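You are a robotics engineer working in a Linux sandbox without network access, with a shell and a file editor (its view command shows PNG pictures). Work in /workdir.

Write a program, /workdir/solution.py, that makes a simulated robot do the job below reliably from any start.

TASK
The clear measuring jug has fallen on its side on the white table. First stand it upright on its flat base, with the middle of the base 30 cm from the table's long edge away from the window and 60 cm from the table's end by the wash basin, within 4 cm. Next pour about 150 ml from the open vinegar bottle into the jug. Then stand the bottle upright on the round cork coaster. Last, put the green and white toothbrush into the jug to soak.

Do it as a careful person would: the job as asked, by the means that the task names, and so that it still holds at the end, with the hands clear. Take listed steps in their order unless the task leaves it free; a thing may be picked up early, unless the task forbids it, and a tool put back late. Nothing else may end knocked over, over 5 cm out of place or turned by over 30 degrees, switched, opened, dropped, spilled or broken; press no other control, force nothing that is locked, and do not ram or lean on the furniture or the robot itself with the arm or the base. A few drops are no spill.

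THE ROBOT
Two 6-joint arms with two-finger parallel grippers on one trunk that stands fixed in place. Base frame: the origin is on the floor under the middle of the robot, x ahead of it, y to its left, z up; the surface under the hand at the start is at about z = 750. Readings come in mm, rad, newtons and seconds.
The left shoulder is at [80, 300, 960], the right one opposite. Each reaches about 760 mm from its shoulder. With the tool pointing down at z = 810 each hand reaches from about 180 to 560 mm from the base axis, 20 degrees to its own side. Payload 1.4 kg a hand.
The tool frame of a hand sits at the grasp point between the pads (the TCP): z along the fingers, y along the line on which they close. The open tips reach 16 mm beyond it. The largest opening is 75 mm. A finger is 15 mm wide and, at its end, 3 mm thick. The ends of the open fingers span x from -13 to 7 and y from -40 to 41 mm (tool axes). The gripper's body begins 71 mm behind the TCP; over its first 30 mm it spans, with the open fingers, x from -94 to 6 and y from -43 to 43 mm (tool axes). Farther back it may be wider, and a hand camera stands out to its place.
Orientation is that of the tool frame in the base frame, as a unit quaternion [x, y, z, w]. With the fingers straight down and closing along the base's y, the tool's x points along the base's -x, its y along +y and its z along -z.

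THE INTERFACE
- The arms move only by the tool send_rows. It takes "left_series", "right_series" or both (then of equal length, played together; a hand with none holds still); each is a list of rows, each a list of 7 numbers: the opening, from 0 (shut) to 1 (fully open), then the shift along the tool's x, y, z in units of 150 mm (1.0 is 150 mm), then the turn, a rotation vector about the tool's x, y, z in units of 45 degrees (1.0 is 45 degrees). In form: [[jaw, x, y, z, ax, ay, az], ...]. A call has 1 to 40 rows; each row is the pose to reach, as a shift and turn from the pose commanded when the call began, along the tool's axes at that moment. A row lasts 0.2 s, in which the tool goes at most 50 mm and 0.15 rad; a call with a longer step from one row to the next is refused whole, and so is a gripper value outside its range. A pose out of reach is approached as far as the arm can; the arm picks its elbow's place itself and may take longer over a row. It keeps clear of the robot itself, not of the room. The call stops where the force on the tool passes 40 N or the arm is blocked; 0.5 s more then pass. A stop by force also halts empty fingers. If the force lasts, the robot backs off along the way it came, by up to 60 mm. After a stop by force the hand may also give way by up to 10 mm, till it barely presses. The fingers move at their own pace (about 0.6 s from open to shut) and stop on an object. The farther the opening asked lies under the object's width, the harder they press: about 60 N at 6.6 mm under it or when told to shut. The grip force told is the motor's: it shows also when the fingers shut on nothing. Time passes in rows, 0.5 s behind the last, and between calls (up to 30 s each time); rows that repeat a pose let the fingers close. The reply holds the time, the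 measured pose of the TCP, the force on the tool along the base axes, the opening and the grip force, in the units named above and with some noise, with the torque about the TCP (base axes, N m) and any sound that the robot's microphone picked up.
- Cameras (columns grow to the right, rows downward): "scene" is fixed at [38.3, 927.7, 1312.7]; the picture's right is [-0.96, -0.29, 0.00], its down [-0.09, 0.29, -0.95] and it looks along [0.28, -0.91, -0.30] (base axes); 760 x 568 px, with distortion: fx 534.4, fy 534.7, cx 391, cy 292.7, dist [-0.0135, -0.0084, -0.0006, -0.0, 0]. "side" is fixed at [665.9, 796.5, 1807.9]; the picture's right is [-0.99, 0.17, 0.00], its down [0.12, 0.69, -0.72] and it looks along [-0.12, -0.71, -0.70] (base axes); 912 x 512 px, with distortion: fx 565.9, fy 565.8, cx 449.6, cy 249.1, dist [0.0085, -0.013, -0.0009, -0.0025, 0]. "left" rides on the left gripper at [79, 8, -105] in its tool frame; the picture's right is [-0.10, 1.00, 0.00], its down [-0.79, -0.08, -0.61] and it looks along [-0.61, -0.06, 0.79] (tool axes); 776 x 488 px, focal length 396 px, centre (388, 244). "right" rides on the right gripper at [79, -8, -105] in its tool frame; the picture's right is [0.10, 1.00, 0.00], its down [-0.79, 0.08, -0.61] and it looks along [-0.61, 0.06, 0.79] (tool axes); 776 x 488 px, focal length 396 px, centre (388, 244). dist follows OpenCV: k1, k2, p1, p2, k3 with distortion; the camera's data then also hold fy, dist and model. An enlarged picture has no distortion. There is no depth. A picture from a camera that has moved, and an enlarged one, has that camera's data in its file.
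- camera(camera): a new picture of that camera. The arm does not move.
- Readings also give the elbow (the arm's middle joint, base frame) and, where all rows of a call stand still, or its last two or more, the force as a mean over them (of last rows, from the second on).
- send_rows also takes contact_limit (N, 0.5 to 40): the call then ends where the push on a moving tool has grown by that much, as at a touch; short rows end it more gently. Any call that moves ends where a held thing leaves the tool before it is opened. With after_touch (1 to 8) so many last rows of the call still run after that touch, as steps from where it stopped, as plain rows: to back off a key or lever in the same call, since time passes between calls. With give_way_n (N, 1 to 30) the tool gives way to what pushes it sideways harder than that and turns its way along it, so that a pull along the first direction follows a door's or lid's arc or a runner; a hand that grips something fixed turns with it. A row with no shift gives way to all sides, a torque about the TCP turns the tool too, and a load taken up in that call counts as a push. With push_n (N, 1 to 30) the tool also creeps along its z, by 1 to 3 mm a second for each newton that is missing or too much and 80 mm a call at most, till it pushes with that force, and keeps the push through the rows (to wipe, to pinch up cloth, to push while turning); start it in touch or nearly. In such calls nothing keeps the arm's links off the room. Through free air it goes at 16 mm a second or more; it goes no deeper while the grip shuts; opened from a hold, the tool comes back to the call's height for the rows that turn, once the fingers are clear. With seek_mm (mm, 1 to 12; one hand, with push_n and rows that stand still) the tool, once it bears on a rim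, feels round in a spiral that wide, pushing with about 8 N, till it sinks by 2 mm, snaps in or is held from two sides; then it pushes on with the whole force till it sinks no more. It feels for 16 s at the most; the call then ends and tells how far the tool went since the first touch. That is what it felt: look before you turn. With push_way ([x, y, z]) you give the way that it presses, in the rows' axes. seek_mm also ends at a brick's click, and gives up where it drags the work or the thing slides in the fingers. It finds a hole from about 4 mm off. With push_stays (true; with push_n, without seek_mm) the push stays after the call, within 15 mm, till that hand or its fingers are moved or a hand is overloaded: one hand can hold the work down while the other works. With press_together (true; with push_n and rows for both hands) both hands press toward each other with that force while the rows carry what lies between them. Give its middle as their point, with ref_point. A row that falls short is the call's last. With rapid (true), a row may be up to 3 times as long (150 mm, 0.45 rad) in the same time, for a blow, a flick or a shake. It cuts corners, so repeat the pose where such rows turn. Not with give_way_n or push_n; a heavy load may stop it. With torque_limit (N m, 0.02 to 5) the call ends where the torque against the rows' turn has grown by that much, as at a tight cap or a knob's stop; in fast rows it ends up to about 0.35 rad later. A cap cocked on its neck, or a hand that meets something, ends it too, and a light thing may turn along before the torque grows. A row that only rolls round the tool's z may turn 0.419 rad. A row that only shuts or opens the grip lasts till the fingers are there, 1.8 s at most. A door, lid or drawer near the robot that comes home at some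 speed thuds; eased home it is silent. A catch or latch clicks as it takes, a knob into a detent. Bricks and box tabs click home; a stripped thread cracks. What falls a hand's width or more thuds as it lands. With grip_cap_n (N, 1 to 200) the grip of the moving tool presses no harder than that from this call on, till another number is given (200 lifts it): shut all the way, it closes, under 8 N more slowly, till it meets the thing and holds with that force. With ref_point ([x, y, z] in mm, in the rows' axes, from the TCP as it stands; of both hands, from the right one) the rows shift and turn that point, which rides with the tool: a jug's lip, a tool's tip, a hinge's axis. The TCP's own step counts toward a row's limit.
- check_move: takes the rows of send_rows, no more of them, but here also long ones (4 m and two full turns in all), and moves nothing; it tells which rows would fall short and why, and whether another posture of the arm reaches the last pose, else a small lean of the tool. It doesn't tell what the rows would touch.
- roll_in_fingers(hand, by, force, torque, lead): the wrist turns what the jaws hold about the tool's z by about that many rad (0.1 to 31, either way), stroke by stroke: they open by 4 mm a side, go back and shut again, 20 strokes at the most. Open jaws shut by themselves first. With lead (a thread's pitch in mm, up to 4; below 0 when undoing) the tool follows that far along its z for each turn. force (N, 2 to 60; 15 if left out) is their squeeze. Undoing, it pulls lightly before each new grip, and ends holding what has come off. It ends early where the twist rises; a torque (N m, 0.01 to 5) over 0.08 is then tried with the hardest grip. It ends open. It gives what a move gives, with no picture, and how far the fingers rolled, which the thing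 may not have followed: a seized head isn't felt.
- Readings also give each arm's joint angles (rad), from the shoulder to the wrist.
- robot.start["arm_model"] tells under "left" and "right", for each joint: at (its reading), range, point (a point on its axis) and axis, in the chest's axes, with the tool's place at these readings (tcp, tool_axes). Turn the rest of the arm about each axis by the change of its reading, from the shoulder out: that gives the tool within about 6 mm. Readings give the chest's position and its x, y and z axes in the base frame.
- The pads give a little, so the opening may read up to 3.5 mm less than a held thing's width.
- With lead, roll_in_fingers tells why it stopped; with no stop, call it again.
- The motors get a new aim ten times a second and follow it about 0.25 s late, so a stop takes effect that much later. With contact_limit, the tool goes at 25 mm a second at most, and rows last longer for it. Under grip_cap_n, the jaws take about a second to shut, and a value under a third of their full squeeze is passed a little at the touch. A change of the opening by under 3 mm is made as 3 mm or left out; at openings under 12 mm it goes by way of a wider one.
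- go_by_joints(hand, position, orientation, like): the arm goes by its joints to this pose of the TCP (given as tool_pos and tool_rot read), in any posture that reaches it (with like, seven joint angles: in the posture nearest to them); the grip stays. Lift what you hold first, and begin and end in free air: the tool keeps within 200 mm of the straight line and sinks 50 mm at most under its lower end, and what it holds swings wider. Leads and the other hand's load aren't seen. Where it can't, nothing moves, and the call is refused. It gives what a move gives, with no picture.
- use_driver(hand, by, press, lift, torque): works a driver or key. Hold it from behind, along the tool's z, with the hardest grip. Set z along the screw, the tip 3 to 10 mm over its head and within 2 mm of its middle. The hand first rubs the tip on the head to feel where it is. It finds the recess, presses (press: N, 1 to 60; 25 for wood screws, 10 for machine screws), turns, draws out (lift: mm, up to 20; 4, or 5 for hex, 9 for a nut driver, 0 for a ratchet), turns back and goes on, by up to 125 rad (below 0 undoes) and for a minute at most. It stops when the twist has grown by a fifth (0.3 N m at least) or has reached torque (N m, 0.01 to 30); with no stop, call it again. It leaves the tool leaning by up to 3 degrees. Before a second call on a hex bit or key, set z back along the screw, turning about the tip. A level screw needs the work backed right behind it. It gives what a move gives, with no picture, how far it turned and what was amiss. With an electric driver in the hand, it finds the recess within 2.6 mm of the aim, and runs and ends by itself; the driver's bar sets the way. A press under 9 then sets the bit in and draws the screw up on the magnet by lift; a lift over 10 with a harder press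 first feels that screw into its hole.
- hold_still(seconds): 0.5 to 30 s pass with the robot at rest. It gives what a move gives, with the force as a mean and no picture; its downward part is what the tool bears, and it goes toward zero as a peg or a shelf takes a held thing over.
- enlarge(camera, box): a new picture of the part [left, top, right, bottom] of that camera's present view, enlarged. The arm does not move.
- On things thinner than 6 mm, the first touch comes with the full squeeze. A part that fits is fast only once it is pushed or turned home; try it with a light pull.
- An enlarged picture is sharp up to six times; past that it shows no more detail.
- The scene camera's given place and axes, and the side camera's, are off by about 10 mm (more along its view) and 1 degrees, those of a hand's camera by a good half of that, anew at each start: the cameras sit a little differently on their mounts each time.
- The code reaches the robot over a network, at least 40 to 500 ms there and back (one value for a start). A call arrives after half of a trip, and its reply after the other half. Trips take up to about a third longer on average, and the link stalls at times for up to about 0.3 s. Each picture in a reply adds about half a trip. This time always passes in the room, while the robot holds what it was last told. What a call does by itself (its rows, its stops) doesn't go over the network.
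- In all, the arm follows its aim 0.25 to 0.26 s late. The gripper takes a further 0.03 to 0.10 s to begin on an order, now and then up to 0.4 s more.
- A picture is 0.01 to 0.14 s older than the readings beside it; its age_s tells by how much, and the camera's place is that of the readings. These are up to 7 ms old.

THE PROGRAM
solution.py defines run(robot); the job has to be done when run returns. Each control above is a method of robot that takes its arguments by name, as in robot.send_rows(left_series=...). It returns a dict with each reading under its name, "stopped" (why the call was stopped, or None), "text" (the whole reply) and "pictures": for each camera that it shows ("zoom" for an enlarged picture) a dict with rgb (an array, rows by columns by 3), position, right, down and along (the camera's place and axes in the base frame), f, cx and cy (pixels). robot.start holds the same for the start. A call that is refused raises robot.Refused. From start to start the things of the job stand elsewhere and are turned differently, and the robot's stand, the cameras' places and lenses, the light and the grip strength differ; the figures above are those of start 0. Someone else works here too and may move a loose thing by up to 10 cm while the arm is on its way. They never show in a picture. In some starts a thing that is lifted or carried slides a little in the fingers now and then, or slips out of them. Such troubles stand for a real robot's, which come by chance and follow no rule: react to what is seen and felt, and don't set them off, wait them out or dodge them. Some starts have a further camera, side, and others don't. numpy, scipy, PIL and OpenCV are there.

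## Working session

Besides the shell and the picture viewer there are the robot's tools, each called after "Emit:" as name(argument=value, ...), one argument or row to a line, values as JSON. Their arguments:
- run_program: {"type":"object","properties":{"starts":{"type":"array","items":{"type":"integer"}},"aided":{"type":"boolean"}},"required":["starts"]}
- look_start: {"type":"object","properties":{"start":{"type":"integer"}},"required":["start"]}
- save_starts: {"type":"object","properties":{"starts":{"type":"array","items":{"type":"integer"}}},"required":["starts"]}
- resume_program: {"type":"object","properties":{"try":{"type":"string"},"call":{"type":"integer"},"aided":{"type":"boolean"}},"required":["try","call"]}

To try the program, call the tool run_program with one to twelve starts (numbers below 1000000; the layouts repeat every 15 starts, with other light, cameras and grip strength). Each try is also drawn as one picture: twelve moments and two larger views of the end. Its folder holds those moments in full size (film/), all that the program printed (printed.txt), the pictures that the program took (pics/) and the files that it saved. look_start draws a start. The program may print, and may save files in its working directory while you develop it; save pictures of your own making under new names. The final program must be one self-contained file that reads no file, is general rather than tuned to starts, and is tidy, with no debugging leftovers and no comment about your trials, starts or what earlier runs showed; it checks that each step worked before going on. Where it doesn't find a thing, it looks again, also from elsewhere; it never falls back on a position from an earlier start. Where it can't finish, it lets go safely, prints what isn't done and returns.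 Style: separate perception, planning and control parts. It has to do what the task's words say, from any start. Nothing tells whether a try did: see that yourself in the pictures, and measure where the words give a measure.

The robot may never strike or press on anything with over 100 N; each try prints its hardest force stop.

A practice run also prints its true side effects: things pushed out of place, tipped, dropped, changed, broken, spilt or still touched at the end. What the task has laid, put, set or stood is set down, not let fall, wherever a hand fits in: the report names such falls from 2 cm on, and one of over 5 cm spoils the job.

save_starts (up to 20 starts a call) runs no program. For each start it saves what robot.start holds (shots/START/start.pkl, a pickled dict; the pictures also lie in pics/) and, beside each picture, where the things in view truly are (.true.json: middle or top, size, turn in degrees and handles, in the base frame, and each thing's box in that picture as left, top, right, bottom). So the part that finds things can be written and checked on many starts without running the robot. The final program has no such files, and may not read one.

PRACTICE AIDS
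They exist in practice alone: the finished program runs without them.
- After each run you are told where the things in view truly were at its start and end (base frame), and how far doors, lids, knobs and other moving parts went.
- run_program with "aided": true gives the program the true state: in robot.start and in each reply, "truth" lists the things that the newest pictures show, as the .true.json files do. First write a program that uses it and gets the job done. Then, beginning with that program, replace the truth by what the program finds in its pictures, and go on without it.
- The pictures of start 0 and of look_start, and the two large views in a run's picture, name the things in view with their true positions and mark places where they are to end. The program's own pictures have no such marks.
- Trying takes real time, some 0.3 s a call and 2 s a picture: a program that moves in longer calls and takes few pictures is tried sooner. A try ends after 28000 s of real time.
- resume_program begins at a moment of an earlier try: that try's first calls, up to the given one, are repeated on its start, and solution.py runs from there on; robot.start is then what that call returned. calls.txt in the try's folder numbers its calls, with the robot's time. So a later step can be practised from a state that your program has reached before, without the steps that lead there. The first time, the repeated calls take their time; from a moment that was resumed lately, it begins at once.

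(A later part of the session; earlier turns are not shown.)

Emit:
run_program(
  starts=[5],
  aided=true,
)

```text
start 5: the program ran to its end; ended at 5 s after 9 calls; force stops 0; side effects: none; picture: runs/002_start5/film.png
truly, at the start (base frame, mm): measuring jug middle [473.0, -183.0, 798.0], turned -81.0 degrees; white table top [770.0, -140.0, 750.0], turned -90.0 degrees; vinegar bottle middle [382.0, 142.0, 866.0], turned 14.0 degrees; coaster middle [441.0, 279.0, 753.0], turned 55.0 degrees; old toothbrush middle [364.0, -400.0, 758.0], turned 114.0 degrees; spray bottle trigger middle [450.0, -408.0, 975.0], turned to -0.0 degrees (shut 0.0, open 20.0); spray bottle middle [485.0, -420.0, 885.0], turned -20.0 degrees; lid middle [299.0, 220.0, 759.0], turned -90.0 degrees; dry dropping middle [661.0, 278.0, 752.0], turned -35.0 degrees; bar of soap middle [699.0, -120.0, 765.0], turned -90.0 degrees; blue cold water paddle middle [800.0, 298.0, 950.0], turned to -0.0 degrees (shut 0.0, open 20.0); red hot water paddle middle [804.0, 401.0, 950.0], turned to -0.0 degrees (shut 0.0, open 20.0)
truly, at the end (base frame, mm): measuring jug middle [473.0, -183.0, 798.0], turned -81.0 degrees; white table top [770.0, -140.0, 750.0], turned -90.0 degrees; vinegar bottle middle [382.0, 142.0, 866.0], turned 14.0 degrees; coaster middle [441.0, 279.0, 753.0], turned 55.0 degrees; old toothbrush middle [364.0, -400.0, 758.0], turned 114.0 degrees; spray bottle trigger middle [450.0, -408.0, 975.0], turned to -0.0 degrees (shut 0.0, open 20.0); spray bottle middle [485.0, -420.0, 885.0], turned -20.0 degrees; lid middle [299.0, 220.0, 759.0], turned -90.0 degrees; dry dropping middle [661.0, 278.0, 752.0], turned -35.0 degrees;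 blue cold water paddle middle [800.0, 298.0, 950.0], turned to -0.0 degrees (shut 0.0, open 20.0); red hot water paddle middle [804.0, 401.0, 950.0], turned to -0.0 degrees (shut 0.0, open 20.0); bar of soap middle [699.0, -120.0, 765.0], turned -90.0 degrees
truly, parts that move: spray bottle trigger turns from 0 (shut) to 20 (open) degrees: -0 at the start, -0 to -0 on the way, -0 at the end; blue cold water paddle turns from 0 (shut) to 20 (open) degrees: -0 at the start, -0 to -0 on the way, -0 at the end; red hot water paddle turns from 0 (shut) to 20 (open) degrees: -0 at the start, -0 to -0 on the way, -0 at the end
right_elbow: [191.1, -301.1, 1199.0]
chest position: [0.1, -0.2, 960.0]
chest axes: [[1.0, 0.0, 0.0], [0.0, 1.0, 0.0], [0.0, 0.0, 1.0]]
{'stopped': None, 'text': 'left hand would fall short: row 1 (row 1: joint 4 at its end (1 is at the shoulder); short by 445.0 mm and 0.0 rad; no clear posture reaches the last pose from here)', 'left hand would fall short': 'row 1 (row 1: joint 4 at its end (1 is at the shoulder); short by 445.0 mm and 0.0 rad; no clear posture reaches the last pose from here)', 'truth': [{'name': 'measuring jug', 'centre': [473.0, -183.0, 798.0], 'size': [173.0, 120.0, 145.0], 'yaw': -81.0, 'tilt': 86, 'foot_top_z': [701.0, 896.0], 'handles': [[478.0, -256.0, 763.0]]}, {'name': 'white table', 'top': [770.0, -140.0, 750.0], 'size': [600.0, 520.0], 'yaw': -90.0}, {'name': 'vinegar bottle', 'centre': [382.0, 142.0, 866.0], 'size': [66.0, 66.0, 233.0], 'yaw': 14.0, 'tilt': 0, 'foot_top_z': [750.0, 983.0]}, {'name': 'coaster', 'centre': [441.0, 279.0, 753.0], 'size': [100.0, 100.0, 6.0], 'yaw': 55.0, 'tilt': 0, 'foot_top_z': [750.0, 756.0]}, {'name': 'old toothbrush', 'centre': [364.0, -400.0, 758.0], 'size': [190.0, 15.0, 17.0], 'yaw':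 114.0, 'tilt': 0, 'foot_top_z': [750.0, 767.0], 'handles': [[379.0, -435.0, 754.0]]}, {'name': 'spray bottle trigger', 'centre': [450.0, -408.0, 975.0], 'handles': [[444.0, -405.0, 970.0]], 'moves': 'turns', 'axis': [-0.34, -0.94, 0.0], 'pivot': [454.0, -409.0, 998.0], 'now': -0.0, 'shut_open': [0.0, 20.0]}, {'name': 'spray bottle', 'centre': [485.0, -420.0, 885.0], 'size': [111.0, 58.0, 270.0], 'yaw': -20.0, 'tilt': 0, 'foot_top_z': [750.0, 1020.0]}, {'name': 'lid', 'centre': [299.0, 220.0, 759.0], 'size': [32.0, 32.0, 18.0], 'yaw': -90.0, 'tilt': 0, 'foot_top_z': [750.0, 768.0]}, {'name': 'dry dropping', 'centre': [661.0, 278.0, 752.0], 'size': [12.0, 4.0, 3.0], 'yaw': -35.0, 'tilt': 0, 'foot_top_z': [750.0, 753.0]}, {'name': 'blue cold water paddle', 'centre': [800.0, 298.0, 950.0], 'handles': [[783.0, 298.0, 948.0]], 'moves': 'turns', 'axis': [-0.04, -1.0, 0.0], 'pivot': [830.0, 297.0, 958.0], 'now': -0.0, 'shut_open': [0.0, 20.0]}, {'name': 'red hot water paddle', 'centre': [804.0, 401.0, 950.0], 'handles': [[787.0, 401.0, 948.0]], 'moves': 'turns', 'axis': [-0.04, -1.0, 0.0], 'pivot': [834.0, 399.0, 958.0], 'now': -0.0, 'shut_open': [0.0, 20.0]}, {'name': 'bar of soap', 'centre': [699.0, -120.0, 765.0], 'size': [87.0, 57.0, 30.0], 'yaw': -90.0, 'tilt': 11, 'foot_top_z': [745.0, 785.0]}], 'pictures': {}}
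```

```bash
cd /workdir; ls runs/002_start5 runs/002_start5/*; cut -c1-400 runs/002_start5/printed.txt | head -70; cat runs/002_start5/calls.txt | cut -c1-200
```

```text
runs/002_start5/calls.txt
runs/002_start5/film.png
runs/002_start5/printed.txt
runs/002_start5/solution.py

runs/002_start5:
calls.txt
film
film.png
pics
printed.txt
solution.py

runs/002_start5/film:
00_0s.png
01_0s.png
02_0s.png
03_5s.png
04_5s.png
05_5s.png
06_5s.png
07_5s.png
08_5s.png
09_5s.png
10_5s.png
11_5s.png

runs/002_start5/pics:
000_left.json
000_left.png
000_right.json
000_right.png
000_scene.json
000_scene.png
000_side.json
000_side.png
001_zoom.json
001_zoom.png
002_zoom.json
002_zoom.png
003_zoom.json
003_zoom.png
004_zoom.json
004_zoom.png
005_zoom.json
005_zoom.png
006_zoom.json
006_zoom.png
dict_keys(['stopped', 'text', 'time_s', 'left_tool_pos', 'left_tool_rot', 'left_contact_force', 'left_moment', 'left_width', 'left_grasp_force', 'left_joint angles', 'left_elbow', 'right_tool_pos', 'right_tool_rot', 'right_contact_force', 'right_moment', 'right_width', 'right_grasp_force', 'right_joint angles', 'right_elbow', 'chest position', 'chest axes', 'truth', 'pictures', 'arm_model'])
[{'name': 'measuring jug', 'centre': [473.0, -183.0, 798.0], 'size': [173.0, 120.0, 145.0], 'yaw': -81.0, 'tilt': 86, 'foot_top_z': [701.0, 896.0], 'handles': [[478.0, -256.0, 763.0]]}, {'name': 'white table', 'top': [770.0, -140.0, 750.0], 'size': [600.0, 520.0], 'yaw': -90.0}, {'name': 'vinegar bottle', 'centre': [382.0, 142.0, 866.0], 'size': [66.0, 66.0, 233.0], 'yaw': 14.0, 'tilt': 0, 'foot_t
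scene [317, 294, 426, 404] {'position': array([  34.4,  863.3, 1262.3]), 'right': array([-0.937 , -0.3492,  0.    ]), 'down': array([-0.0959,  0.2573, -0.9616]), 'along': array([ 0.3358, -0.901 , -0.2746]), 'f': 2637.0, 'cx': 480.7, 'cy': -6.6, 'age_s': 0.102, 'rgb': (568, 760, 3)}
scene [266, 305, 429, 469] {'position': array([  34.4,  863.3, 1262.3]), 'right': array([-0.937 , -0.3492,  0.    ]), 'down': array([-0.0959,  0.2573, -0.9616]), 'along': array([ 0.3358, -0.901 , -0.2746]), 'f': 1765.6, 'cx': 530.7, 'cy': -42.5, 'age_s': 0.079, 'rgb': (568, 760, 3)}
scene [131, 209, 403, 482] {'position': array([  34.4,  863.3, 1262.3]), 'right': array([-0.937 , -0.3492,  0.    ]), 'down': array([-0.0959,  0.2573, -0.9616]), 'along': array([ 0.3358, -0.901 , -0.2746]), 'f': 1057.9, 'cx': 638.5, 'cy': 173.7, 'age_s': 0.092, 'rgb': (568, 760, 3)}
side [414, 173, 518, 278] {'position': array([ 420.3,  747.5, 2274. ]), 'right': array([-0.9949, -0.101 ,  0.    ]), 'down': array([-0.0871,  0.8585, -0.5054]), 'along': array([ 0.051 , -0.5028, -0.8629]), 'f': 3425.5, 'cx': 375.7, 'cy': 372.2, 'age_s': 0.098, 'rgb': (514, 912, 3)}
side [430, 274, 560, 403] {'position': array([ 420.3,  747.5, 2274. ]), 'right': array([-0.9949, -0.101 ,  0.    ]), 'down': array([-0.0871,  0.8585, -0.5054]), 'along': array([ 0.051 , -0.5028, -0.8629]), 'f': 2786.1, 'cx': 274.9, 'cy': -99.3, 'age_s': 0.122, 'rgb': (514, 912, 3)}
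side [369, 287, 569, 487] {'position': array([ 420.3,  747.5, 2274. ]), 'right': array([-0.9949, -0.101 ,  0.    ]), 'down': array([-0.0871,  0.8585, -0.5054]), 'along': array([ 0.051 , -0.5028, -0.8629]), 'f': 1796.4, 'cx': 405.6, 'cy': -97.2, 'age_s': 0.099, 'rgb': (514, 912, 3)}
2.57 times; it has an f, cx and cy of its own
time_s: 3.5
left_tool_pos: [396.2, 301.0, 1011.2]
left_tool_rot: [0.0, 1.0, -0.003, 0.005]
left_contact_force: [-3.2, 0.5, -1.9]
left_moment: [-0.02, -0.03, -0.06]
left_width: 74.9
left_grasp_force: 0.1
left_joint angles: [-0.005, 0.433, 0.0, 1.168, 1.529, 1.564, -0.005]
left_elbow: [191.0, 300.9, 1200.1]
left hand out of reach, approached as far as the arm can: row 5 (row 5: joint 4 at its end (1 is at the shoulder); short by 26.0 mm and 0.0 rad)
right_tool_pos: [403.6, -302.0, 1012.4]
right_tool_rot: [0.002, 1.0, 0.004, 0.021]
right_contact_force: [-6.8, -0.6, -4.2]
right_moment: [0.0, -0.23, 0.02]
right_width: 74.9
right_grasp_force: 0.0
right_joint angles: [-0.009, 0.435, 0.0, 1.157, 1.506, 1.564, -0.005]
right_elbow: [191.1, -301.1, 1199.0]
right hand out of reach, approached as far as the arm can: row 5 (row 5: joint 4 at its end (1 is at the shoulder); short by 22.0 mm and 0.0 rad)
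left joints allow a turn about the tool's z of: [2.094, -2.094]
right joints allow a turn about the tool's z of: [2.094, -2.094]
chest position: [0.1, -0.2, 960.0]
chest axes: [[1.0, 0.0, 0.0], [0.0, 1.0, 0.0], [0.0, 0.0, 1.0]]
dict_keys(['stopped', 'text', 'time_s', 'left_tool_pos', 'left_tool_rot', 'left_contact_force', 'left_moment', 'left_width', 'left_grasp_force', 'left_joint angles', 'left_elbow', 'left hand out of reach, approached as far as the arm can', 'right_tool_pos', 'right_tool_rot', 'right_contact_force', 'right_moment', 'right_width', 'right_grasp_force', 'right_joint angles', 'right_elbow', 'right hand 
time_s: 5.2
left_tool_pos: [396.2, 301.0, 1011.2]
left_tool_rot: [0.0, 1.0, -0.003, 0.005]
left_contact_force: [-3.1, 0.8, -2.2]
left_mean force: [-3.57, 0.41, -1.53]
left_moment: [-0.01, -0.04, -0.04]
left_width: 74.9
left_grasp_force: 0.0
left_joint angles: [-0.005, 0.433, 0.0, 1.168, 1.529, 1.564, -0.005]
left_elbow: [191.0, 300.9, 1200.1]
right_tool_pos: [403.4, -302.0, 1012.2]
right_tool_rot: [0.002, 1.0, 0.004, 0.021]
right_contact_force: [0.1, -0.1, -0.4]
right_mean force: [0.86, 0.33, 0.15]
right_moment: [-0.01, -0.16, -0.03]
right_width: 74.9
right_grasp_force: 0.1
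right_joint angles: [-0.009, 0.435, 0.0, 1.159, 1.506, 1.564, -0.005]
right_elbow: [191.1, -301.1, 1199.0]
chest position: [0.1, -0.2, 960.0]
chest axes: [[1.0, 0.0, 0.0], [0.0, 1.0, 0.0], [0.0, 0.0, 1.0]]
{'stopped': None, 'text': 'left hand would fall short: row 1 (row 1: joint 4 at its end (1 is at the shoulder); short by 445.0 mm and 0.0 rad; no clear posture reaches the last pose from here)', 'left hand would fall short': 'row 1 (row 1: joint 4 at its end (1 is at the shoulder); short by 445.0 mm and 0.0 rad; no clear posture reaches the last pose from here)', 'truth': [{'name': 'measuring jug'
1 0.2 s enlarge
2 0.6 s enlarge
3 0.8 s enlarge
4 1.1 s enlarge
5 1.4 s enlarge
6 1.7 s enlarge
7 3.5 s send_rows
8 5.2 s hold_still
9 5.4 s check_move
```

```bash
cd /workdir; python3 - <<'E'
import cv2,numpy as np
d='runs/002_start5/pics/'
a=[cv2.imread(d+f'00{i}_zoom.png') for i in (1,2,3)]
b=cv2.imread(d+'004_zoom.png'); b=cv2.resize(b[:,112:800],(760,568))
cv2.imwrite('view/a.png',np.vstack([np.hstack([a[0],a[1]]),np.hstack([a[2],b])]))
E
```

```text
(no output)
```

View /workdir/view/a.png

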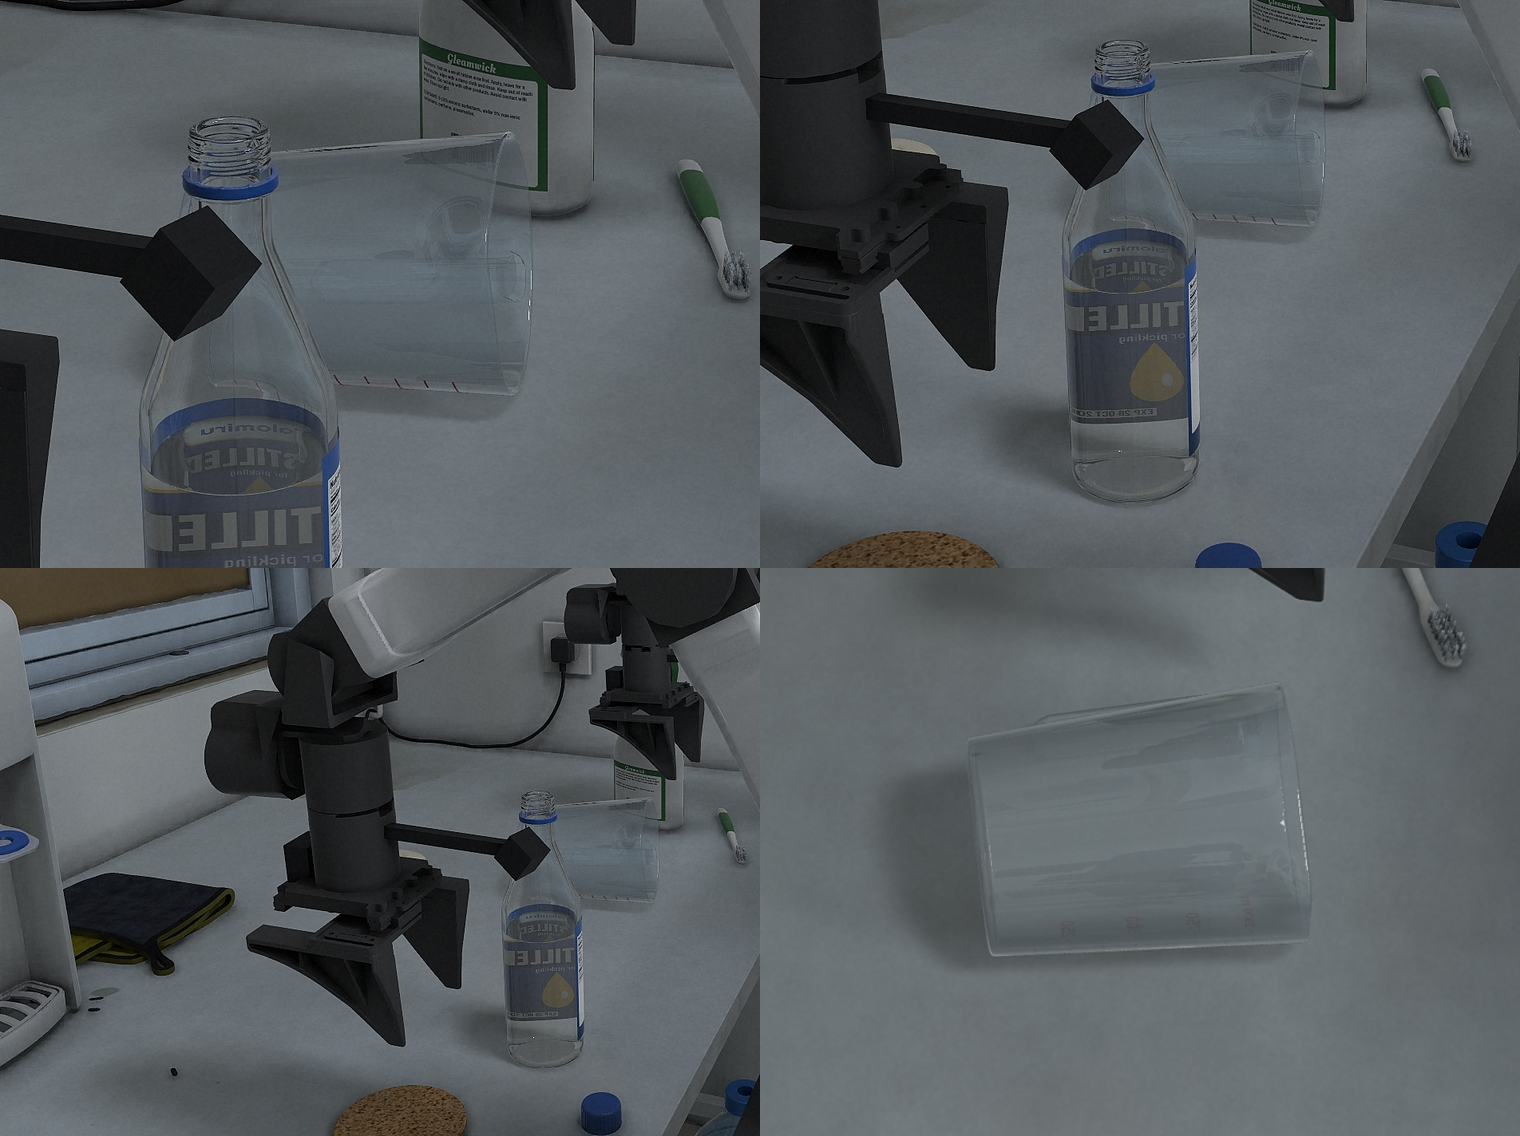

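```bash
mkdir -p /workdir/dev; cd /workdir; cat > dev/kin.py <<'E'
import numpy as np
import cv2
from scipy.spatial.transform import Rotation as Rot

def unit(v):
    v = np.asarray(v, float)
    return v / np.linalg.norm(v, axis=-1, keepdims=True)

def rot(axis, angle):
    return Rot.from_rotvec(unit(axis) * angle).as_matrix()

def pose(R, p):
    T = np.eye(4); T[:3, :3] = R; T[:3, 3] = p
    return T

def rx(a):
    c, s, o, z = np.cos(a), np.sin(a), np.ones_like(a), np.zeros_like(a)
    return np.stack([o, z, z, z, c, -s, z, s, c], -1).reshape(np.shape(a) + (3, 3))
def ry(a):
    c, s, o, z = np.cos(a), np.sin(a), np.ones_like(a), np.zeros_like(a)
    return np.stack([c, z, s, z, o, z, -s, z, c], -1).reshape(np.shape(a) + (3, 3))
def rz(a):
    c, s, o, z = np.cos(a), np.sin(a), np.ones_like(a), np.zeros_like(a)
    return np.stack([c, -s, z, s, c, z, z, z, o], -1).reshape(np.shape(a) + (3, 3))

class Kin:
    def __init__(self, model, chest):
        keep = [0, 1, 3, 4, 5, 6]
        q = np.array(model['at'])[keep]
        P = np.array(model['point'])[keep] + chest
        A = np.array(model['axis'])[keep]
        Rt = np.array(model['tool_axes']).T
        self.lo, self.hi = np.array(model['range'])[keep].T
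        self.s = np.sign(A[0, 2])
        self.base = np.array([P[0, 0], P[0, 1], P[1, 2]])
        self.l0 = np.hypot(*(P[1] - P[0])[:2])
        self.l1 = np.linalg.norm(P[2] - P[1]); fore = P[3] - P[2]
        self.l2 = np.linalg.norm(fore)
        self.bend = np.arctan2(np.hypot(*fore[:2]), fore[2]) - q[1] - q[2]
        W = P[4] + A[4] * ((P[5] - P[4]) @ A[4])
        self.l3 = np.linalg.norm(W - P[3])
        self.tip = Rt.T @ (np.array(model['tcp']) + chest - W)
    def chain(self, q):
        q = np.asarray(q, float)
        az = self.s * q[..., 0]
        def step(l, a): return l * np.stack([np.sin(a) * np.cos(az), np.sin(a) * np.sin(az), np.cos(a)], -1)
        pitch = q[..., 1] + q[..., 2] + q[..., 3]
        S = self.base + step(self.l0, np.pi / 2 + 0 * az)
        E = S + step(self.l1, q[..., 1])
        F = E + step(self.l2, q[..., 1] + q[..., 2] + self.bend)
        W = F + step(self.l3, pitch)
        R = rz(az) @ ry(pitch) @ rx(self.s * (q[..., 4] - np.pi / 2)) @ rz(self.s * q[..., 5])
        return S, E, F, W, R
    def fk(self, q):
        *_, W, R = self.chain(q)
        return R, W + R @ self.tip
    def ik(self, R, p):
        W = p - R @ self.tip - self.base
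        az = np.arctan2(W[..., 1], W[..., 0])
        L = rz(-az) @ R
        yaw = -np.arcsin(np.clip(L[..., 1, 2], -1, 1))
        pitch = np.mod(np.arctan2(L[..., 0, 2], L[..., 2, 2]) + np.pi / 2, 2 * np.pi) - np.pi / 2
        roll = np.arctan2(L[..., 1, 0], L[..., 1, 1])
        r = np.hypot(W[..., 0], W[..., 1]) - self.l0 - self.l3 * np.sin(pitch)
        h = W[..., 2] - self.l3 * np.cos(pitch)
        c = (r * r + h * h - self.l1 ** 2 - self.l2 ** 2) / (2 * self.l1 * self.l2)
        e = np.arccos(np.clip(c, -1, 1))
        q2 = np.arctan2(r, h) - np.arctan2(self.l2 * np.sin(e), self.l1 + self.l2 * np.cos(e))
        q3 = e - self.bend
        q = np.stack([self.s * az, q2, q3, pitch - q2 - q3, self.s * yaw + np.pi / 2, self.s * roll], -1)
        margin = np.minimum(np.minimum(q - self.lo, self.hi - q).min(-1), e - 0.15)
        return q, margin
E
python3 - <<'E'
import sys; sys.path.insert(0,'dev')
from kin import *
import pickle
np.set_printoptions(precision=4,suppress=True)
for s in (0,3,6,10):
  d=pickle.load(open(f'shots/{s}/start.pkl','rb'))
  for h in ('left','right'):
    m=d['arm_model'][h]
    k=Kin(m,np.array(d['chest position'])); print(k.s,k.base,k.l0,k.l1,k.l2,k.bend,k.l3,k.tip)
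    q=np.array(m['at'])[[0,1,3,4,5,6]]
    R,p=k.fk(q); print(p-d[h+'_tool_pos'],Rot.from_matrix(R.T@Rot.from_quat(d[h+'_tool_rot']).as_matrix()).as_rotvec(),k.ik(R,p)[0]-q)
E
```

```text
-1.0 [ 60.  300.1 960. ] 20.00024999843752 263.99123091496807 252.23691244542303 -0.2398824929044321 73.98327105906515 [ 44.071    0.0153 166.2284]
[-0.0271  0.1575  0.0909] [0.0004 0.0003 0.0003] [-0. -0. -0.  0.  0. -0.]
1.0 [  60.  -299.9  960. ] 20.00024999843752 264.01963942100986 252.27748611400108 -0.24012157711849103 73.95666003762823 [ 43.9573  -0.0084 166.2989]
[ 0.2003 -0.0115 -0.107 ] [-0.0017  0.0009  0.0009] [-0.  0.  0. -0.  0. -0.]
-1.0 [ 60.  300.  960.2] 20.00024999843752 263.94751372195196 252.26775457834484 -0.2402051827534879 73.92273828221167 [ 44.0103  -0.0138 166.3475]
[-0.0476 -0.0092  0.0938] [ 0.     -0.0009  0.0001] [ 0. -0.  0. -0.  0.  0.]
1.0 [  60.  -300.   960.2] 20.024235316236172 264.01323830444557 252.20454000671754 -0.2399917287011275 73.95547515680485 [ 44.0753  -0.0352 166.3215]
[-0.0275 -0.2762  0.2749] [0.0002 0.0006 0.001 ] [-0.  0. -0.  0.  0. -0.]
-1.0 [ 59.9 300.1 960. ] 20.00024999843753 263.96060312099604 252.24036156015958 -0.24014823736383162 73.98720474699846 [ 43.9903   0.0566 166.3231]
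[-0.1498  0.0763 -0.1028] [-0.0004  0.0002  0.0006] [ 0.  0. -0. -0.  0.  0.]
1.0 [  59.9 -299.9  960. ] 19.94718025185515 264.0167608315805 252.20695866688527 -0.24029668069932897 73.99074818990954 [ 43.9913  -0.0242 166.3614]
[-0.2069  0.029  -0.0823] [ 0.0008  0.     -0.0007] [-0.  0.  0. -0.  0. -0.]
-1.0 [ 60.  300.  959.9] 20.00024999843752 263.98596553604887 252.29363844536385 -0.24005965838258125 73.99285430337343 [ 44.043   -0.0802 166.2866]
[ 0.0346 -0.0984 -0.2194] [-0.0011  0.0008 -0.0003] [ 0.  0. -0.  0.  0.  0.]
1.0 [  60.  -300.   959.9] 20.044949488586887 263.9640505826503 252.18606226355965 -0.24015553086578612 74.01088120790014 [ 44.0862  -0.0109 166.2052]
[-0.0869 -0.1423 -0.2926] [ 0.001   0.0012 -0.0004] [-0.  0. -0.  0.  0. -0.]
```

```bash
cd /workdir; cat > dev/ex_base.py <<'E'
import pickle, time
CAM_IN_TOOL = {'left': ([79, 8, -105], [-0.1, 1, 0], [-0.61, -0.06, 0.79]), 'right': ([79, -8, -105], [0.1, 1, 0], [-0.61, 0.06, 0.79])}
KEEP=[0,1,3,4,5,6]
class Arm:
    def __init__(self, robot, side):
        s=robot.start
        self.robot,self.side=robot,side
        self.k=Kin(s['arm_model'][side],np.array(s['chest position']))
        self.take(s); self.cmd=self.T.copy(); self.jaw=1.0
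        p=s['pictures'][side]
        C=pose(np.array([p['right'],p['down'],p['along']]).T,p['position'])
        self.mount=np.linalg.inv(self.T)@C
    def take(self,o):
        self.o=o
        self.T=pose(Rot.from_quat(o[self.side+'_tool_rot']).as_matrix(),o[self.side+'_tool_pos'])
        self.q=np.array(o[self.side+'_joint angles'])[KEEP]
    def rows(self,Ts,jaw=None,**kw):
        if jaw is not None: self.jaw=jaw
        for i in range(0,len(Ts),40):
            inv=np.linalg.inv(self.cmd); rows=[]
            for T in Ts[i:i+40]:
                D=inv@T
                rows.append([self.jaw]+list(D[:3,3]/150)+list(Rot.from_matrix(D[:3,:3]).as_rotvec()/(np.pi/4)))
            o=self.robot.send_rows(**{self.side+'_series':rows},**kw)
            self.cmd=T.copy(); self.take(o)
            if o['stopped']: print('STOP',o['stopped']); self.cmd=self.T.copy(); break
            for k in o:
                if 'reach' in k: print(k,o[k])
        return o
    def joints(self,q1,speed=1.0,**kw):
        q0,_=self.k.ik(self.cmd[:3,:3],self.cmd[:3,3])
        for n in range(1,400):
            qs=q0+(q1-q0)*np.linspace(0,1,n+1)[:,None]
            R,p=self.k.fk(qs)
            if np.linalg.norm(np.diff(p,axis=0),axis=1).max()<40*speed and Rot.from_matrix(np.swapaxes(R[:-1],1,2)@R[1:]).magnitude().max()<0.12*speed: break
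        return self.rows([pose(a,b) for a,b in zip(R[1:],p[1:])],**kw)
    def line(self,T1,speed=1.0,**kw):
        T0=self.cmd; rv=Rot.from_matrix(T0[:3,:3].T@T1[:3,:3]).as_rotvec(); d=T1[:3,3]-T0[:3,3]
        n=max(1,int(np.ceil(max(np.linalg.norm(d)/40,np.linalg.norm(rv)/0.12)/speed)))
        return self.rows([pose(T0[:3,:3]@Rot.from_rotvec(rv*i/n).as_matrix(),T0[:3,3]+d*i/n) for i in range(1,n+1)],**kw)
    def lowest(self,q):
        S,E,F,W,R=self.k.chain(q); p=W+R@self.k.tip
        pts=np.array([[0,40,16],[0,-40,16],[95,0,-105],[-94,43,-71],[-94,-43,-71]])
        return min((p+pts@R.T)[:,2].min(),W[2]-90,F[2]-50)
    def lookpose(self,c,t,roll):
        a=unit(np.array(t,float)-c); r=unit(np.cross(a,[1,0.01,0.3])); d=np.cross(a,r)
        C=pose(np.array([r,d,a]).T@rz(np.array(roll)),c)
        T=C@np.linalg.inv(self.mount)
        return self.k.ik(T[:3,:3],T[:3,3])
def truth(o):
    return {t['name']:t for t in o['truth']}
E
cat > dev/ex1.py <<'E'
def run(robot):
    rng=np.random.default_rng(1)
    log=[]; T=truth(robot.start)
    arms={s:Arm(robot,s) for s in('left','right')}
    for s,a in arms.items():
        U=a.cmd.copy(); U[2,3]+=100; U[0,3]-=10; a.line(U)
        a.joints(np.array([0,0.0,1.0,1.3,1.57,0]))
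    for s,a in arms.items():
        sg=1 if s=='left' else -1
        n=0
        while n<24:
            c=np.array([rng.uniform(200,560),sg*rng.uniform(-20,480 if sg>0 else 330),rng.uniform(1060,1280)])
            t=np.array([rng.uniform(330,650),rng.uniform(0,450) if sg>0 else rng.uniform(-250,150),750])
            q,m=a.lookpose(c,t,rng.uniform(-np.pi,np.pi))
            if m<0.1 or abs(q[4]-1.57)>1.3: continue
            q0,_=a.k.ik(a.cmd[:3,:3],a.cmd[:3,3])
            if min(a.lowest(q0+(q-q0)*u) for u in np.linspace(0.1,1,10))<1050: continue
            if sg*a.k.fk(q)[1][1]<-60 or a.k.fk(q)[1][0]>600 or a.k.fk(q)[1][0]<200 or a.k.fk(q)[1][1]<-400: continue
            o=a.joints(q); o=robot.hold_still(seconds=0.5); a.take(o)
            p=robot.camera(camera=s)
            print(s,n,np.round(q,2),np.round(a.q-q,3),np.round(a.T[:3,3]-a.cmd[:3,3],1),o[s+'_mean force'],o[s+'_moment'],round(p['time_s'],1) if 'time_s' in p else None)
            log.append(dict(side=s,qcmd=q,o={k:v for k,v in o.items()},pic=p['pictures'][s],truth=p['truth']))
            n+=1
        a.joints(np.array([0,0.0,1.0,1.3,1.57,0]))
    print(p.keys())
    ex={c:robot.camera(camera=c) for c in('scene','side')}
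    pickle.dump(dict(log=log,start=robot.start,ex=ex),open('log.pkl','wb'))
E
cat dev/kin.py dev/ex_base.py dev/ex1.py > solution.py
```

```text
(no output)
```

Emit:
run_program(
  starts=[2],
  aided=true,
)

```text
start 2: the program ran to its end; ended at 210 s after 152 calls; force stops 0; side effects: none; picture: runs/003_start2/film.png
truly, at the start (base frame, mm): measuring jug middle [423.0, -133.0, 798.0], turned -81.0 degrees; white table top [720.0, -90.0, 750.0], turned -90.0 degrees; vinegar bottle middle [527.0, 193.0, 866.0], turned 83.0 degrees; coaster middle [482.0, 493.0, 753.0], turned -82.0 degrees; old toothbrush middle [288.0, -209.0, 758.0], turned -63.0 degrees; lid middle [330.0, 323.0, 759.0], turned -90.0 degrees; spray bottle trigger middle [480.0, -305.0, 975.0], turned to -0.0 degrees (shut 0.0, open 20.0); spray bottle middle [515.0, -317.0, 885.0], turned -20.0 degrees; dry dropping middle [611.0, 328.0, 752.0], turned -35.0 degrees; blue cold water paddle middle [750.0, 348.0, 950.0], turned to -0.0 degrees (shut 0.0, open 20.0); red hot water paddle middle [754.0, 451.0, 950.0], turned to -0.0 degrees (shut 0.0, open 20.0); drip tray grille middle [782.0, 402.0, 778.0], turned -92.0 degrees; drip tray middle [782.0, 402.0, 768.0], turned -92.0 degrees; bar of soap middle [649.0, -70.0, 765.0], turned -90.0 degrees
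truly, at the end (base frame, mm): measuring jug middle [423.0, -133.0, 798.0], turned -81.0 degrees; white table top [720.0, -90.0, 750.0], turned -90.0 degrees; vinegar bottle middle [527.0, 193.0, 866.0], turned 83.0 degrees; coaster middle [482.0, 493.0, 753.0], turned -82.0 degrees; old toothbrush middle [288.0, -209.0, 758.0], turned -63.0 degrees; spray bottle trigger middle [480.0, -305.0, 975.0], turned to -0.0 degrees (shut 0.0, open 20.0); spray bottle middle [515.0, -317.0, 885.0], turned -20.0 degrees; blue cold water paddle middle [750.0, 348.0, 950.0], turned to -0.0 degrees (shut 0.0, open 20.0); lid middle [330.0, 323.0, 759.0], turned -90.0 degrees
truly, parts that move: spray bottle trigger turns from 0 (shut) to 20 (open) degrees: -0 at the start, -0 to -0 on the way, -0 at the end; blue cold water paddle turns from 0 (shut) to 20 (open) degrees: -0 at the start, -0 to -0 on the way, -0 at the end; red hot water paddle turns from 0 (shut) to 20 (open) degrees: -0 at the start, -0 to -0 on the way, -0 at the end
8 -0.23  1.82  1.36  2.34 -0.6 ] [ 0.     0.001 -0.012  0.005 -0.014 -0.002] [0.1 1.7 1.1] [1.52, 0.3, 1.24] [0.07, 0.02, -0.01] None
right 9 [ 0.64  0.46  1.24  1.05  2.35 -1.88] [ 0.001 -0.017  0.015  0.005 -0.006  0.01 ] [-4.1 -1.7  0.9] [-3.98, -3.62, -1.88] [0.02, 0.06, -0.01] None
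right 10 [ 0.67  0.11  1.51  1.17  2.37 -1.13] [-0.003  0.005  0.002 -0.009 -0.005 -0.003] [ 1.7  1.  -2.6] [3.09, 3.03, 2.11] [0.1, 0.02, 0.04] None
right 11 [ 0.5  -0.04  1.4   1.32  1.81 -1.23] [ 0.003 -0.     0.017 -0.012  0.008  0.001] [ 0.1  0.6 -4.1] [-0.35, 0.57, -2.06] [0.0, -0.08, -0.03] None
right 12 [ 0.42 -0.12  1.62  0.93  1.68 -1.83] [ 0.004  0.003 -0.002  0.006  0.009  0.006] [-1.   0.1 -1.1] [2.04, 1.82, 2.51] [-0.03, 0.06, -0.03] None
right 13 [ 0.89  0.07  1.51  1.4   2.4  -0.79] [-0.006 -0.014  0.014 -0.009 -0.012 -0.01 ] [-1.2 -2.3 -1.3] [-1.01, -3.57, -2.55] [0.03, 0.07, 0.02] None
right 14 [ 0.72  0.19  1.43  1.24  2.32 -1.69] [ 0.001 -0.021  0.023 -0.     0.005  0.004] [-4.5 -3.4  1.1] [-2.98, -2.8, -2.38] [-0.05, -0.02, -0.05] None
right 15 [ 0.94  0.21  1.51  1.29  2.3  -1.61] [ 0.004 -0.012  0.005 -0.003  0.008  0.004] [-1.2 -0.4  4.5] [0.39, -0.04, 1.55] [-0.01, -0.03, -0.01] None
right 16 [ 0.38 -0.09  1.48  1.3   1.9  -1.63] [-0.     0.008  0.01  -0.011  0.007 -0.   ] [ 2.6  0.  -4. ] [-1.13, -0.04, -2.73] [0.0, -0.04, -0.05] None
right 17 [ 1.09  0.25  1.42  1.36  2.62 -1.68] [-0.001 -0.015  0.017 -0.002 -0.014  0.01 ] [-2.5 -3.6 -1.7] [-0.67, -4.43, -2.4] [0.07, 0.05, 0.0] None
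right 18 [ 0.81 -0.83  2.09  1.21  2.18 -1.75] [-0.006 -0.017  0.013  0.     0.006 -0.007] [-1.5 -3.9 -1.6] [-1.28, 2.29, 2.58] [-0.01, 0.0, -0.08] None
right 19 [ 0.63  0.08  1.34  1.42  2.17 -1.95] [ 0.004 -0.008  0.018 -0.017  0.002  0.003] [-0.5  1.1 -1.3] [-2.34, -1.51, -3.11] [0.0, -0.04, -0.04] None
right 20 [ 1.32 -0.29  2.04  1.14  2.6  -1.37] [ 0.01   0.012 -0.015  0.021 -0.006  0.013] [-2.   2.9  0.1] [-0.15, 2.93, 1.69] [-0.04, 0.07, -0.01] None
right 21 [ 1.19 -0.47  1.81  1.36  2.29 -1.03] [ 0.004  0.008  0.003 -0.005  0.01  -0.001] [ 1.   2.  -1.1] [0.03, 0.49, -1.7] [0.03, -0.06, 0.03] None
right 22 [ 1.08 -0.    1.72  1.24  2.74 -1.73] [ 0.003 -0.009  0.012  0.006 -0.016  0.006] [-2.3 -1.5 -3.2] [-1.0, -3.14, -2.23] [0.0, 0.06, -0.01] None
right 23 [ 0.33  0.03  1.49  1.22  1.75 -1.65] [ 0.006 -0.014  0.026 -0.005  0.006  0.002] [-4.2  0.  -3.2] [-2.9, -0.54, -2.69] [-0.04, 0.06, -0.01] None
dict_keys(['stopped', 'text', 'taken', 'truth', 'pictures'])
```

```bash
cd /workdir; ls runs/003_start2 ; head -26 runs/003_start2/printed.txt; cat > dev/mont.py <<'E'
import cv2,numpy as np,sys,glob
def mont(ims,cols,w,out,labels=None):
    r=[]
    for i,im in enumerate(ims):
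        im=cv2.resize(im,(w,int(round(w*ims[0].shape[0]/ims[0].shape[1]))),interpolation=cv2.INTER_AREA)
        cv2.putText(im,str(labels[i] if labels else i),(4,16),0,0.5,(0,255,255),1); r.append(im)
    while len(r)%cols: r.append(np.zeros_like(r[0]))
    cv2.imwrite(out,np.vstack([np.hstack(r[i:i+cols]) for i in range(0,len(r),cols)]))
if __name__=='__main__':
    fs=sys.argv[3:]
    mont([cv2.imread(f) for f in fs],int(sys.argv[1]),int(sys.argv[2]),'/workdir/view/a.png',[f.split('/')[-1][:-4] for f in fs])
E
python3 dev/mont.py 4 480 $(ls runs/003_start2/pics/*_right.png | sed -n 2,17p)
```

```text
calls.txt
film
film.png
log.pkl
pics
printed.txt
solution.py
left 0 [ 0.51 -0.11  1.57  1.2   1.25  1.61] [-0.006  0.003 -0.008  0.012  0.01  -0.008] [ 0.9  2.7 -0.6] [2.29, -0.09, 1.86] [0.04, 0.0, 0.01] None
left 1 [ 0.56  0.53  0.83  1.43  2.31 -1.66] [-0.001 -0.005 -0.011  0.011 -0.008  0.012] [-2.3  0.7  3.7] [-0.66, 1.5, 0.29] [-0.05, 0.03, 0.02] None
left 2 [ 0.12 -0.28  1.72  1.22  2.25 -1.4 ] [-0.003 -0.002  0.003 -0.001  0.005 -0.011] [-0.3  1.3  0.6] [1.78, -1.96, 2.23] [0.07, 0.12, -0.04] None
left 3 [ 0.02 -0.11  1.72  0.91  2.06 -1.83] [ 0.    -0.012  0.016 -0.008  0.006 -0.001] [-2.9  0.9 -0.2] [0.46, -1.28, 1.15] [0.0, 0.08, 0.09] None
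left 4 [-0.01 -0.55  2.05  0.83  2.2  -1.92] [-0.005 -0.01  -0.002  0.011 -0.015  0.   ] [-2.8 -0.2  0.4] [1.56, -1.54, 1.74] [-0.09, 0.08, -0.04] None
left 5 [ 0.78 -0.66  2.15  0.98  2.69 -1.71] [ 0.019  0.006 -0.013  0.042  0.006  0.043] [-3.1 -1.   0.7] [-0.46, -0.66, 1.31] [-0.04, 0.04, 0.03] None
left 6 [ 0.27 -0.68  2.16  1.09  2.39 -1.9 ] [-0.014 -0.     0.004 -0.019 -0.002 -0.017] [1.4 2.1 0.6] [-0.16, 0.51, -1.44] [0.03, -0.04, -0.02] None
left 7 [ 0.19  0.02  1.56  1.4   2.34 -1.57] [ 0.009 -0.013  0.021 -0.008  0.008  0.003] [-2.2 -1.6 -1.1] [-2.61, 0.73, -2.76] [0.1, -0.04, -0.02] None
left 8 [-0.02  0.15  1.28  1.2   1.66 -1.88] [ 0.009 -0.014  0.015  0.003  0.011  0.012] [-3.9 -1.6  0.3] [-3.7, -0.51, -2.98] [-0.01, 0.0, 0.04] None
left 9 [ 0.38 -0.03  1.54  1.26  2.4  -1.32] [-0.007  0.01  -0.013 -0.002 -0.01  -0.007] [ 3.6  0.4 -0.2] [1.93, -0.67, 1.63] [-0.06, 0.01, -0.06] None
left 10 [ 0.41 -0.42  1.94  1.32  2.54 -1.48] [ 0.002  0.015 -0.015  0.01  -0.009  0.018] [ 1.8 -1.9 -0. ] [1.65, -1.12, 1.87] [-0.03, 0.02, 0.03] None
left 11 [ 0.06 -0.5   1.79  1.34  1.56 -1.62] [ 0.011  0.002  0.005 -0.003  0.009  0.011] [-0.  -0.7 -1.8] [0.35, -1.39, -1.33] [0.01, -0.04, 0.0] None
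left 12 [ 0.17  0.27  1.38  1.33  2.22 -1.94] [ 0.002 -0.015  0.017 -0.005 -0.011  0.01 ] [-3.6 -1.2 -0.3] [-3.84, 1.7, -2.47] [-0.07, 0.0, 0.06] None
left 13 [ 0.55  0.42  0.94  1.35  1.97 -1.77] [-0.006 -0.013  0.015 -0.01   0.005 -0.006] [-0.5  3.9  2.1] [-3.86, 2.8, -4.1] [0.04, -0.03, -0.01] None
left 14 [-0.06 -0.27  1.83  0.97  1.83 -1.53] [ 0.015  0.012 -0.014  0.014  0.014  0.005] [ 1.1 -2.5  1.2] [2.47, -0.72, 2.77] [0.06, 0.06, 0.04] None
left 15 [-0.3  -0.44  1.86  1.11  1.41 -1.62] [ 0.016  0.    -0.006 -0.003  0.012  0.017] [ 1.4 -1.9  2.2] [1.92, -0.85, 1.93] [-0.02, -0.05, 0.02] None
left 16 [-0.02 -0.12  1.54  1.24  1.95 -1.27] [-0.003 -0.009  0.008 -0.006 -0.011 -0.003] [-0.9 -0.4  0.1] [-3.14, 0.83, -3.34] [-0.04, 0.0, -0.05] None
left 17 [ 0.19  0.25  1.15  1.36  2.15 -1.43] [-0.001 -0.018  0.018 -0.01  -0.01   0.007] [-3.  -0.3  0.6] [-2.16, 1.39, -1.62] [-0.1, -0.02, 0.03] None
left 18 [ 0.59 -0.06  1.54  1.28  2.07 -0.84] [-0.004  0.014 -0.001 -0.005  0.007 -0.007] [ 3.5  0.5 -1.8] [2.53, -1.92, 2.76] [0.08, 0.04, -0.01] None
left 19 [ 1.43 -0.22  1.82  1.42  2.64 -1.79] [ 0.001  0.014 -0.007  0.004 -0.004  0.015] [ 0.  -2.3 -2.2] [-0.39, -2.0, 1.56] [-0.02, 0.04, 0.01] None
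left 20 [ 0.73 -0.19  1.95  0.97  2.37 -1.93] [ 0.005 -0.008  0.017 -0.019  0.011  0.005] [-0.9 -0.2 -0.7] [-0.48, -1.05, 1.82] [0.06, 0.02, 0.0] None
left 21 [ 0.02 -0.44  1.71  1.42  1.79 -1.82] [-0.001 -0.004  0.012 -0.008  0.002 -0.009] [-0.1  0.7 -2. ] [0.55, -0.1, -0.66] [0.03, -0.06, -0.02] None
left 22 [-0.15 -0.    1.53  1.26  0.81  1.72] [ 0.005 -0.006  0.009 -0.     0.006  0.002] [-1.7 -1.  -2. ] [-2.53, -1.35, -2.13] [0.07, 0.02, 0.0] None
left 23 [-0.77 -0.18  1.96  0.71  0.57  1.93] [ 0.008  0.     0.001 -0.002  0.012  0.003] [ 1.2 -1.  -1.3] [1.43, 2.77, 1.69] [0.05, 0.03, 0.04] None
right 0 [ 1.08 -0.46  2.06  1.34  2.41 -1.5 ] [ 0.003  0.    -0.003  0.007 -0.007  0.019] [-1.7 -0.  -0.6] [0.51, 1.57, 1.75] [0.06, 0.11, 0.0] None
right 1 [ 0.63  0.44  1.17  1.39  2.38 -1.6 ] [ 0.002 -0.015  0.016 -0.013  0.007  0.003] [-1.5 -0.   2.2] [-3.83, -3.39, -2.23] [0.02, -0.1, -0.03] None
```

View /workdir/view/a.png

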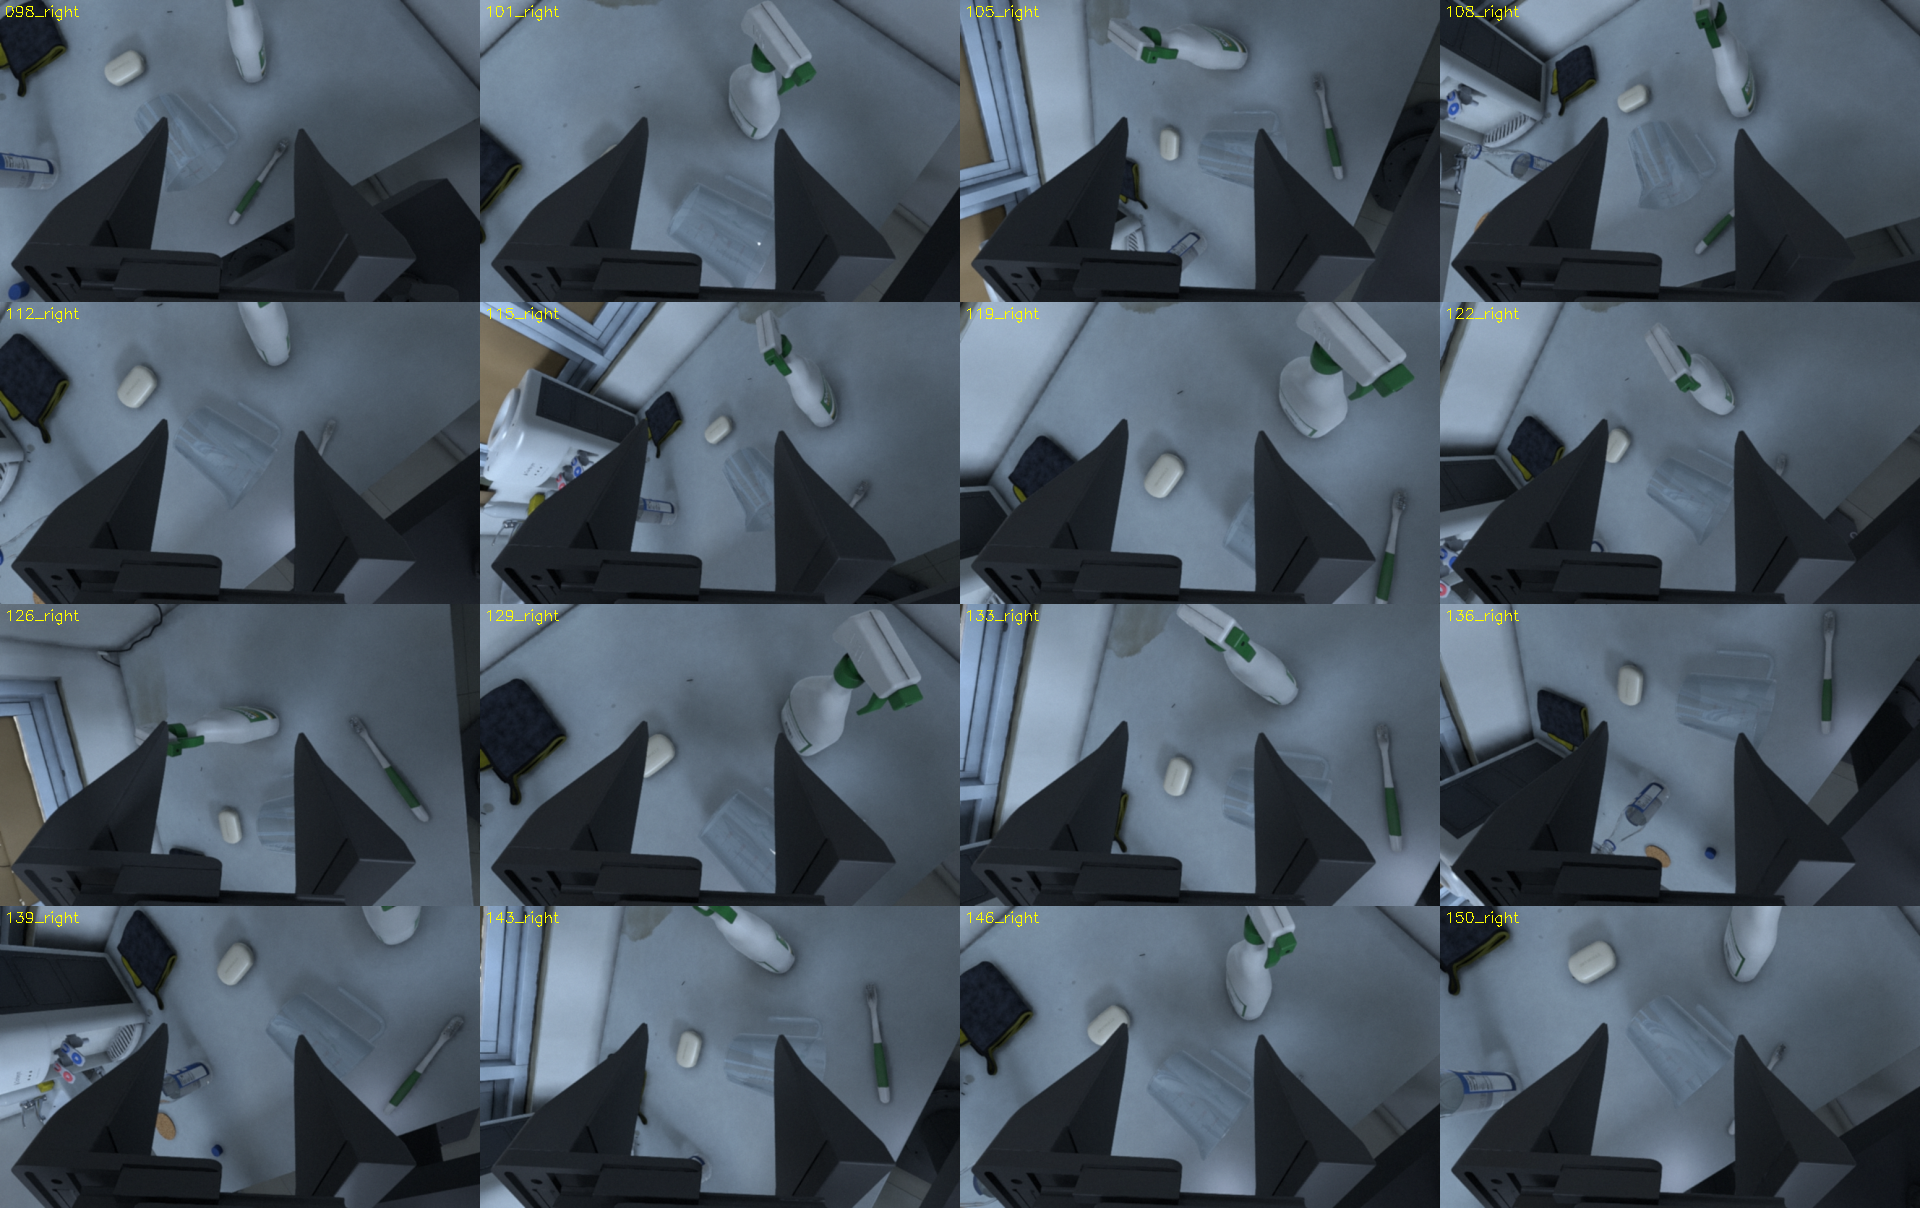

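```bash
cd /workdir; cat > dev/ba0.py <<'E'
import sys; sys.path.insert(0,'/workdir/dev')
from kin import *
import pickle
from scipy.optimize import least_squares
np.set_printoptions(precision=2,suppress=True,linewidth=160)
D=pickle.load(open(sys.argv[1],'rb'))
log=D['log']
print(log[30]['pic'].keys())
for e in log[::3]:
    p=e['pic']; out=[]
    for t in e['truth']:
        if 'box' in t and t['name'] in('lid','dry dropping','bar of soap','coaster'):
            b=t['box']; d=np.array(t['centre'])-p['position']; z=d@p['along']
            uv=np.array([p['cx']+p['f']*(d@p['right'])/z,p['cy']+p['f']*(d@p['down'])/z])
            out.append((t['name'][:4],b,(np.array([b[0]+b[2],b[1]+b[3]])/2-uv).round().tolist()))
    print(e['side'],out)
E
python3 dev/ba0.py runs/003_start2/log.pkl
```

```text
dict_keys(['position', 'right', 'down', 'along', 'f', 'cx', 'cy', 'age_s', 'rgb'])
left []
left []
left []
left []
left []
left []
left []
left []
right []
right []
right []
right []
right []
right []
right []
right []
```

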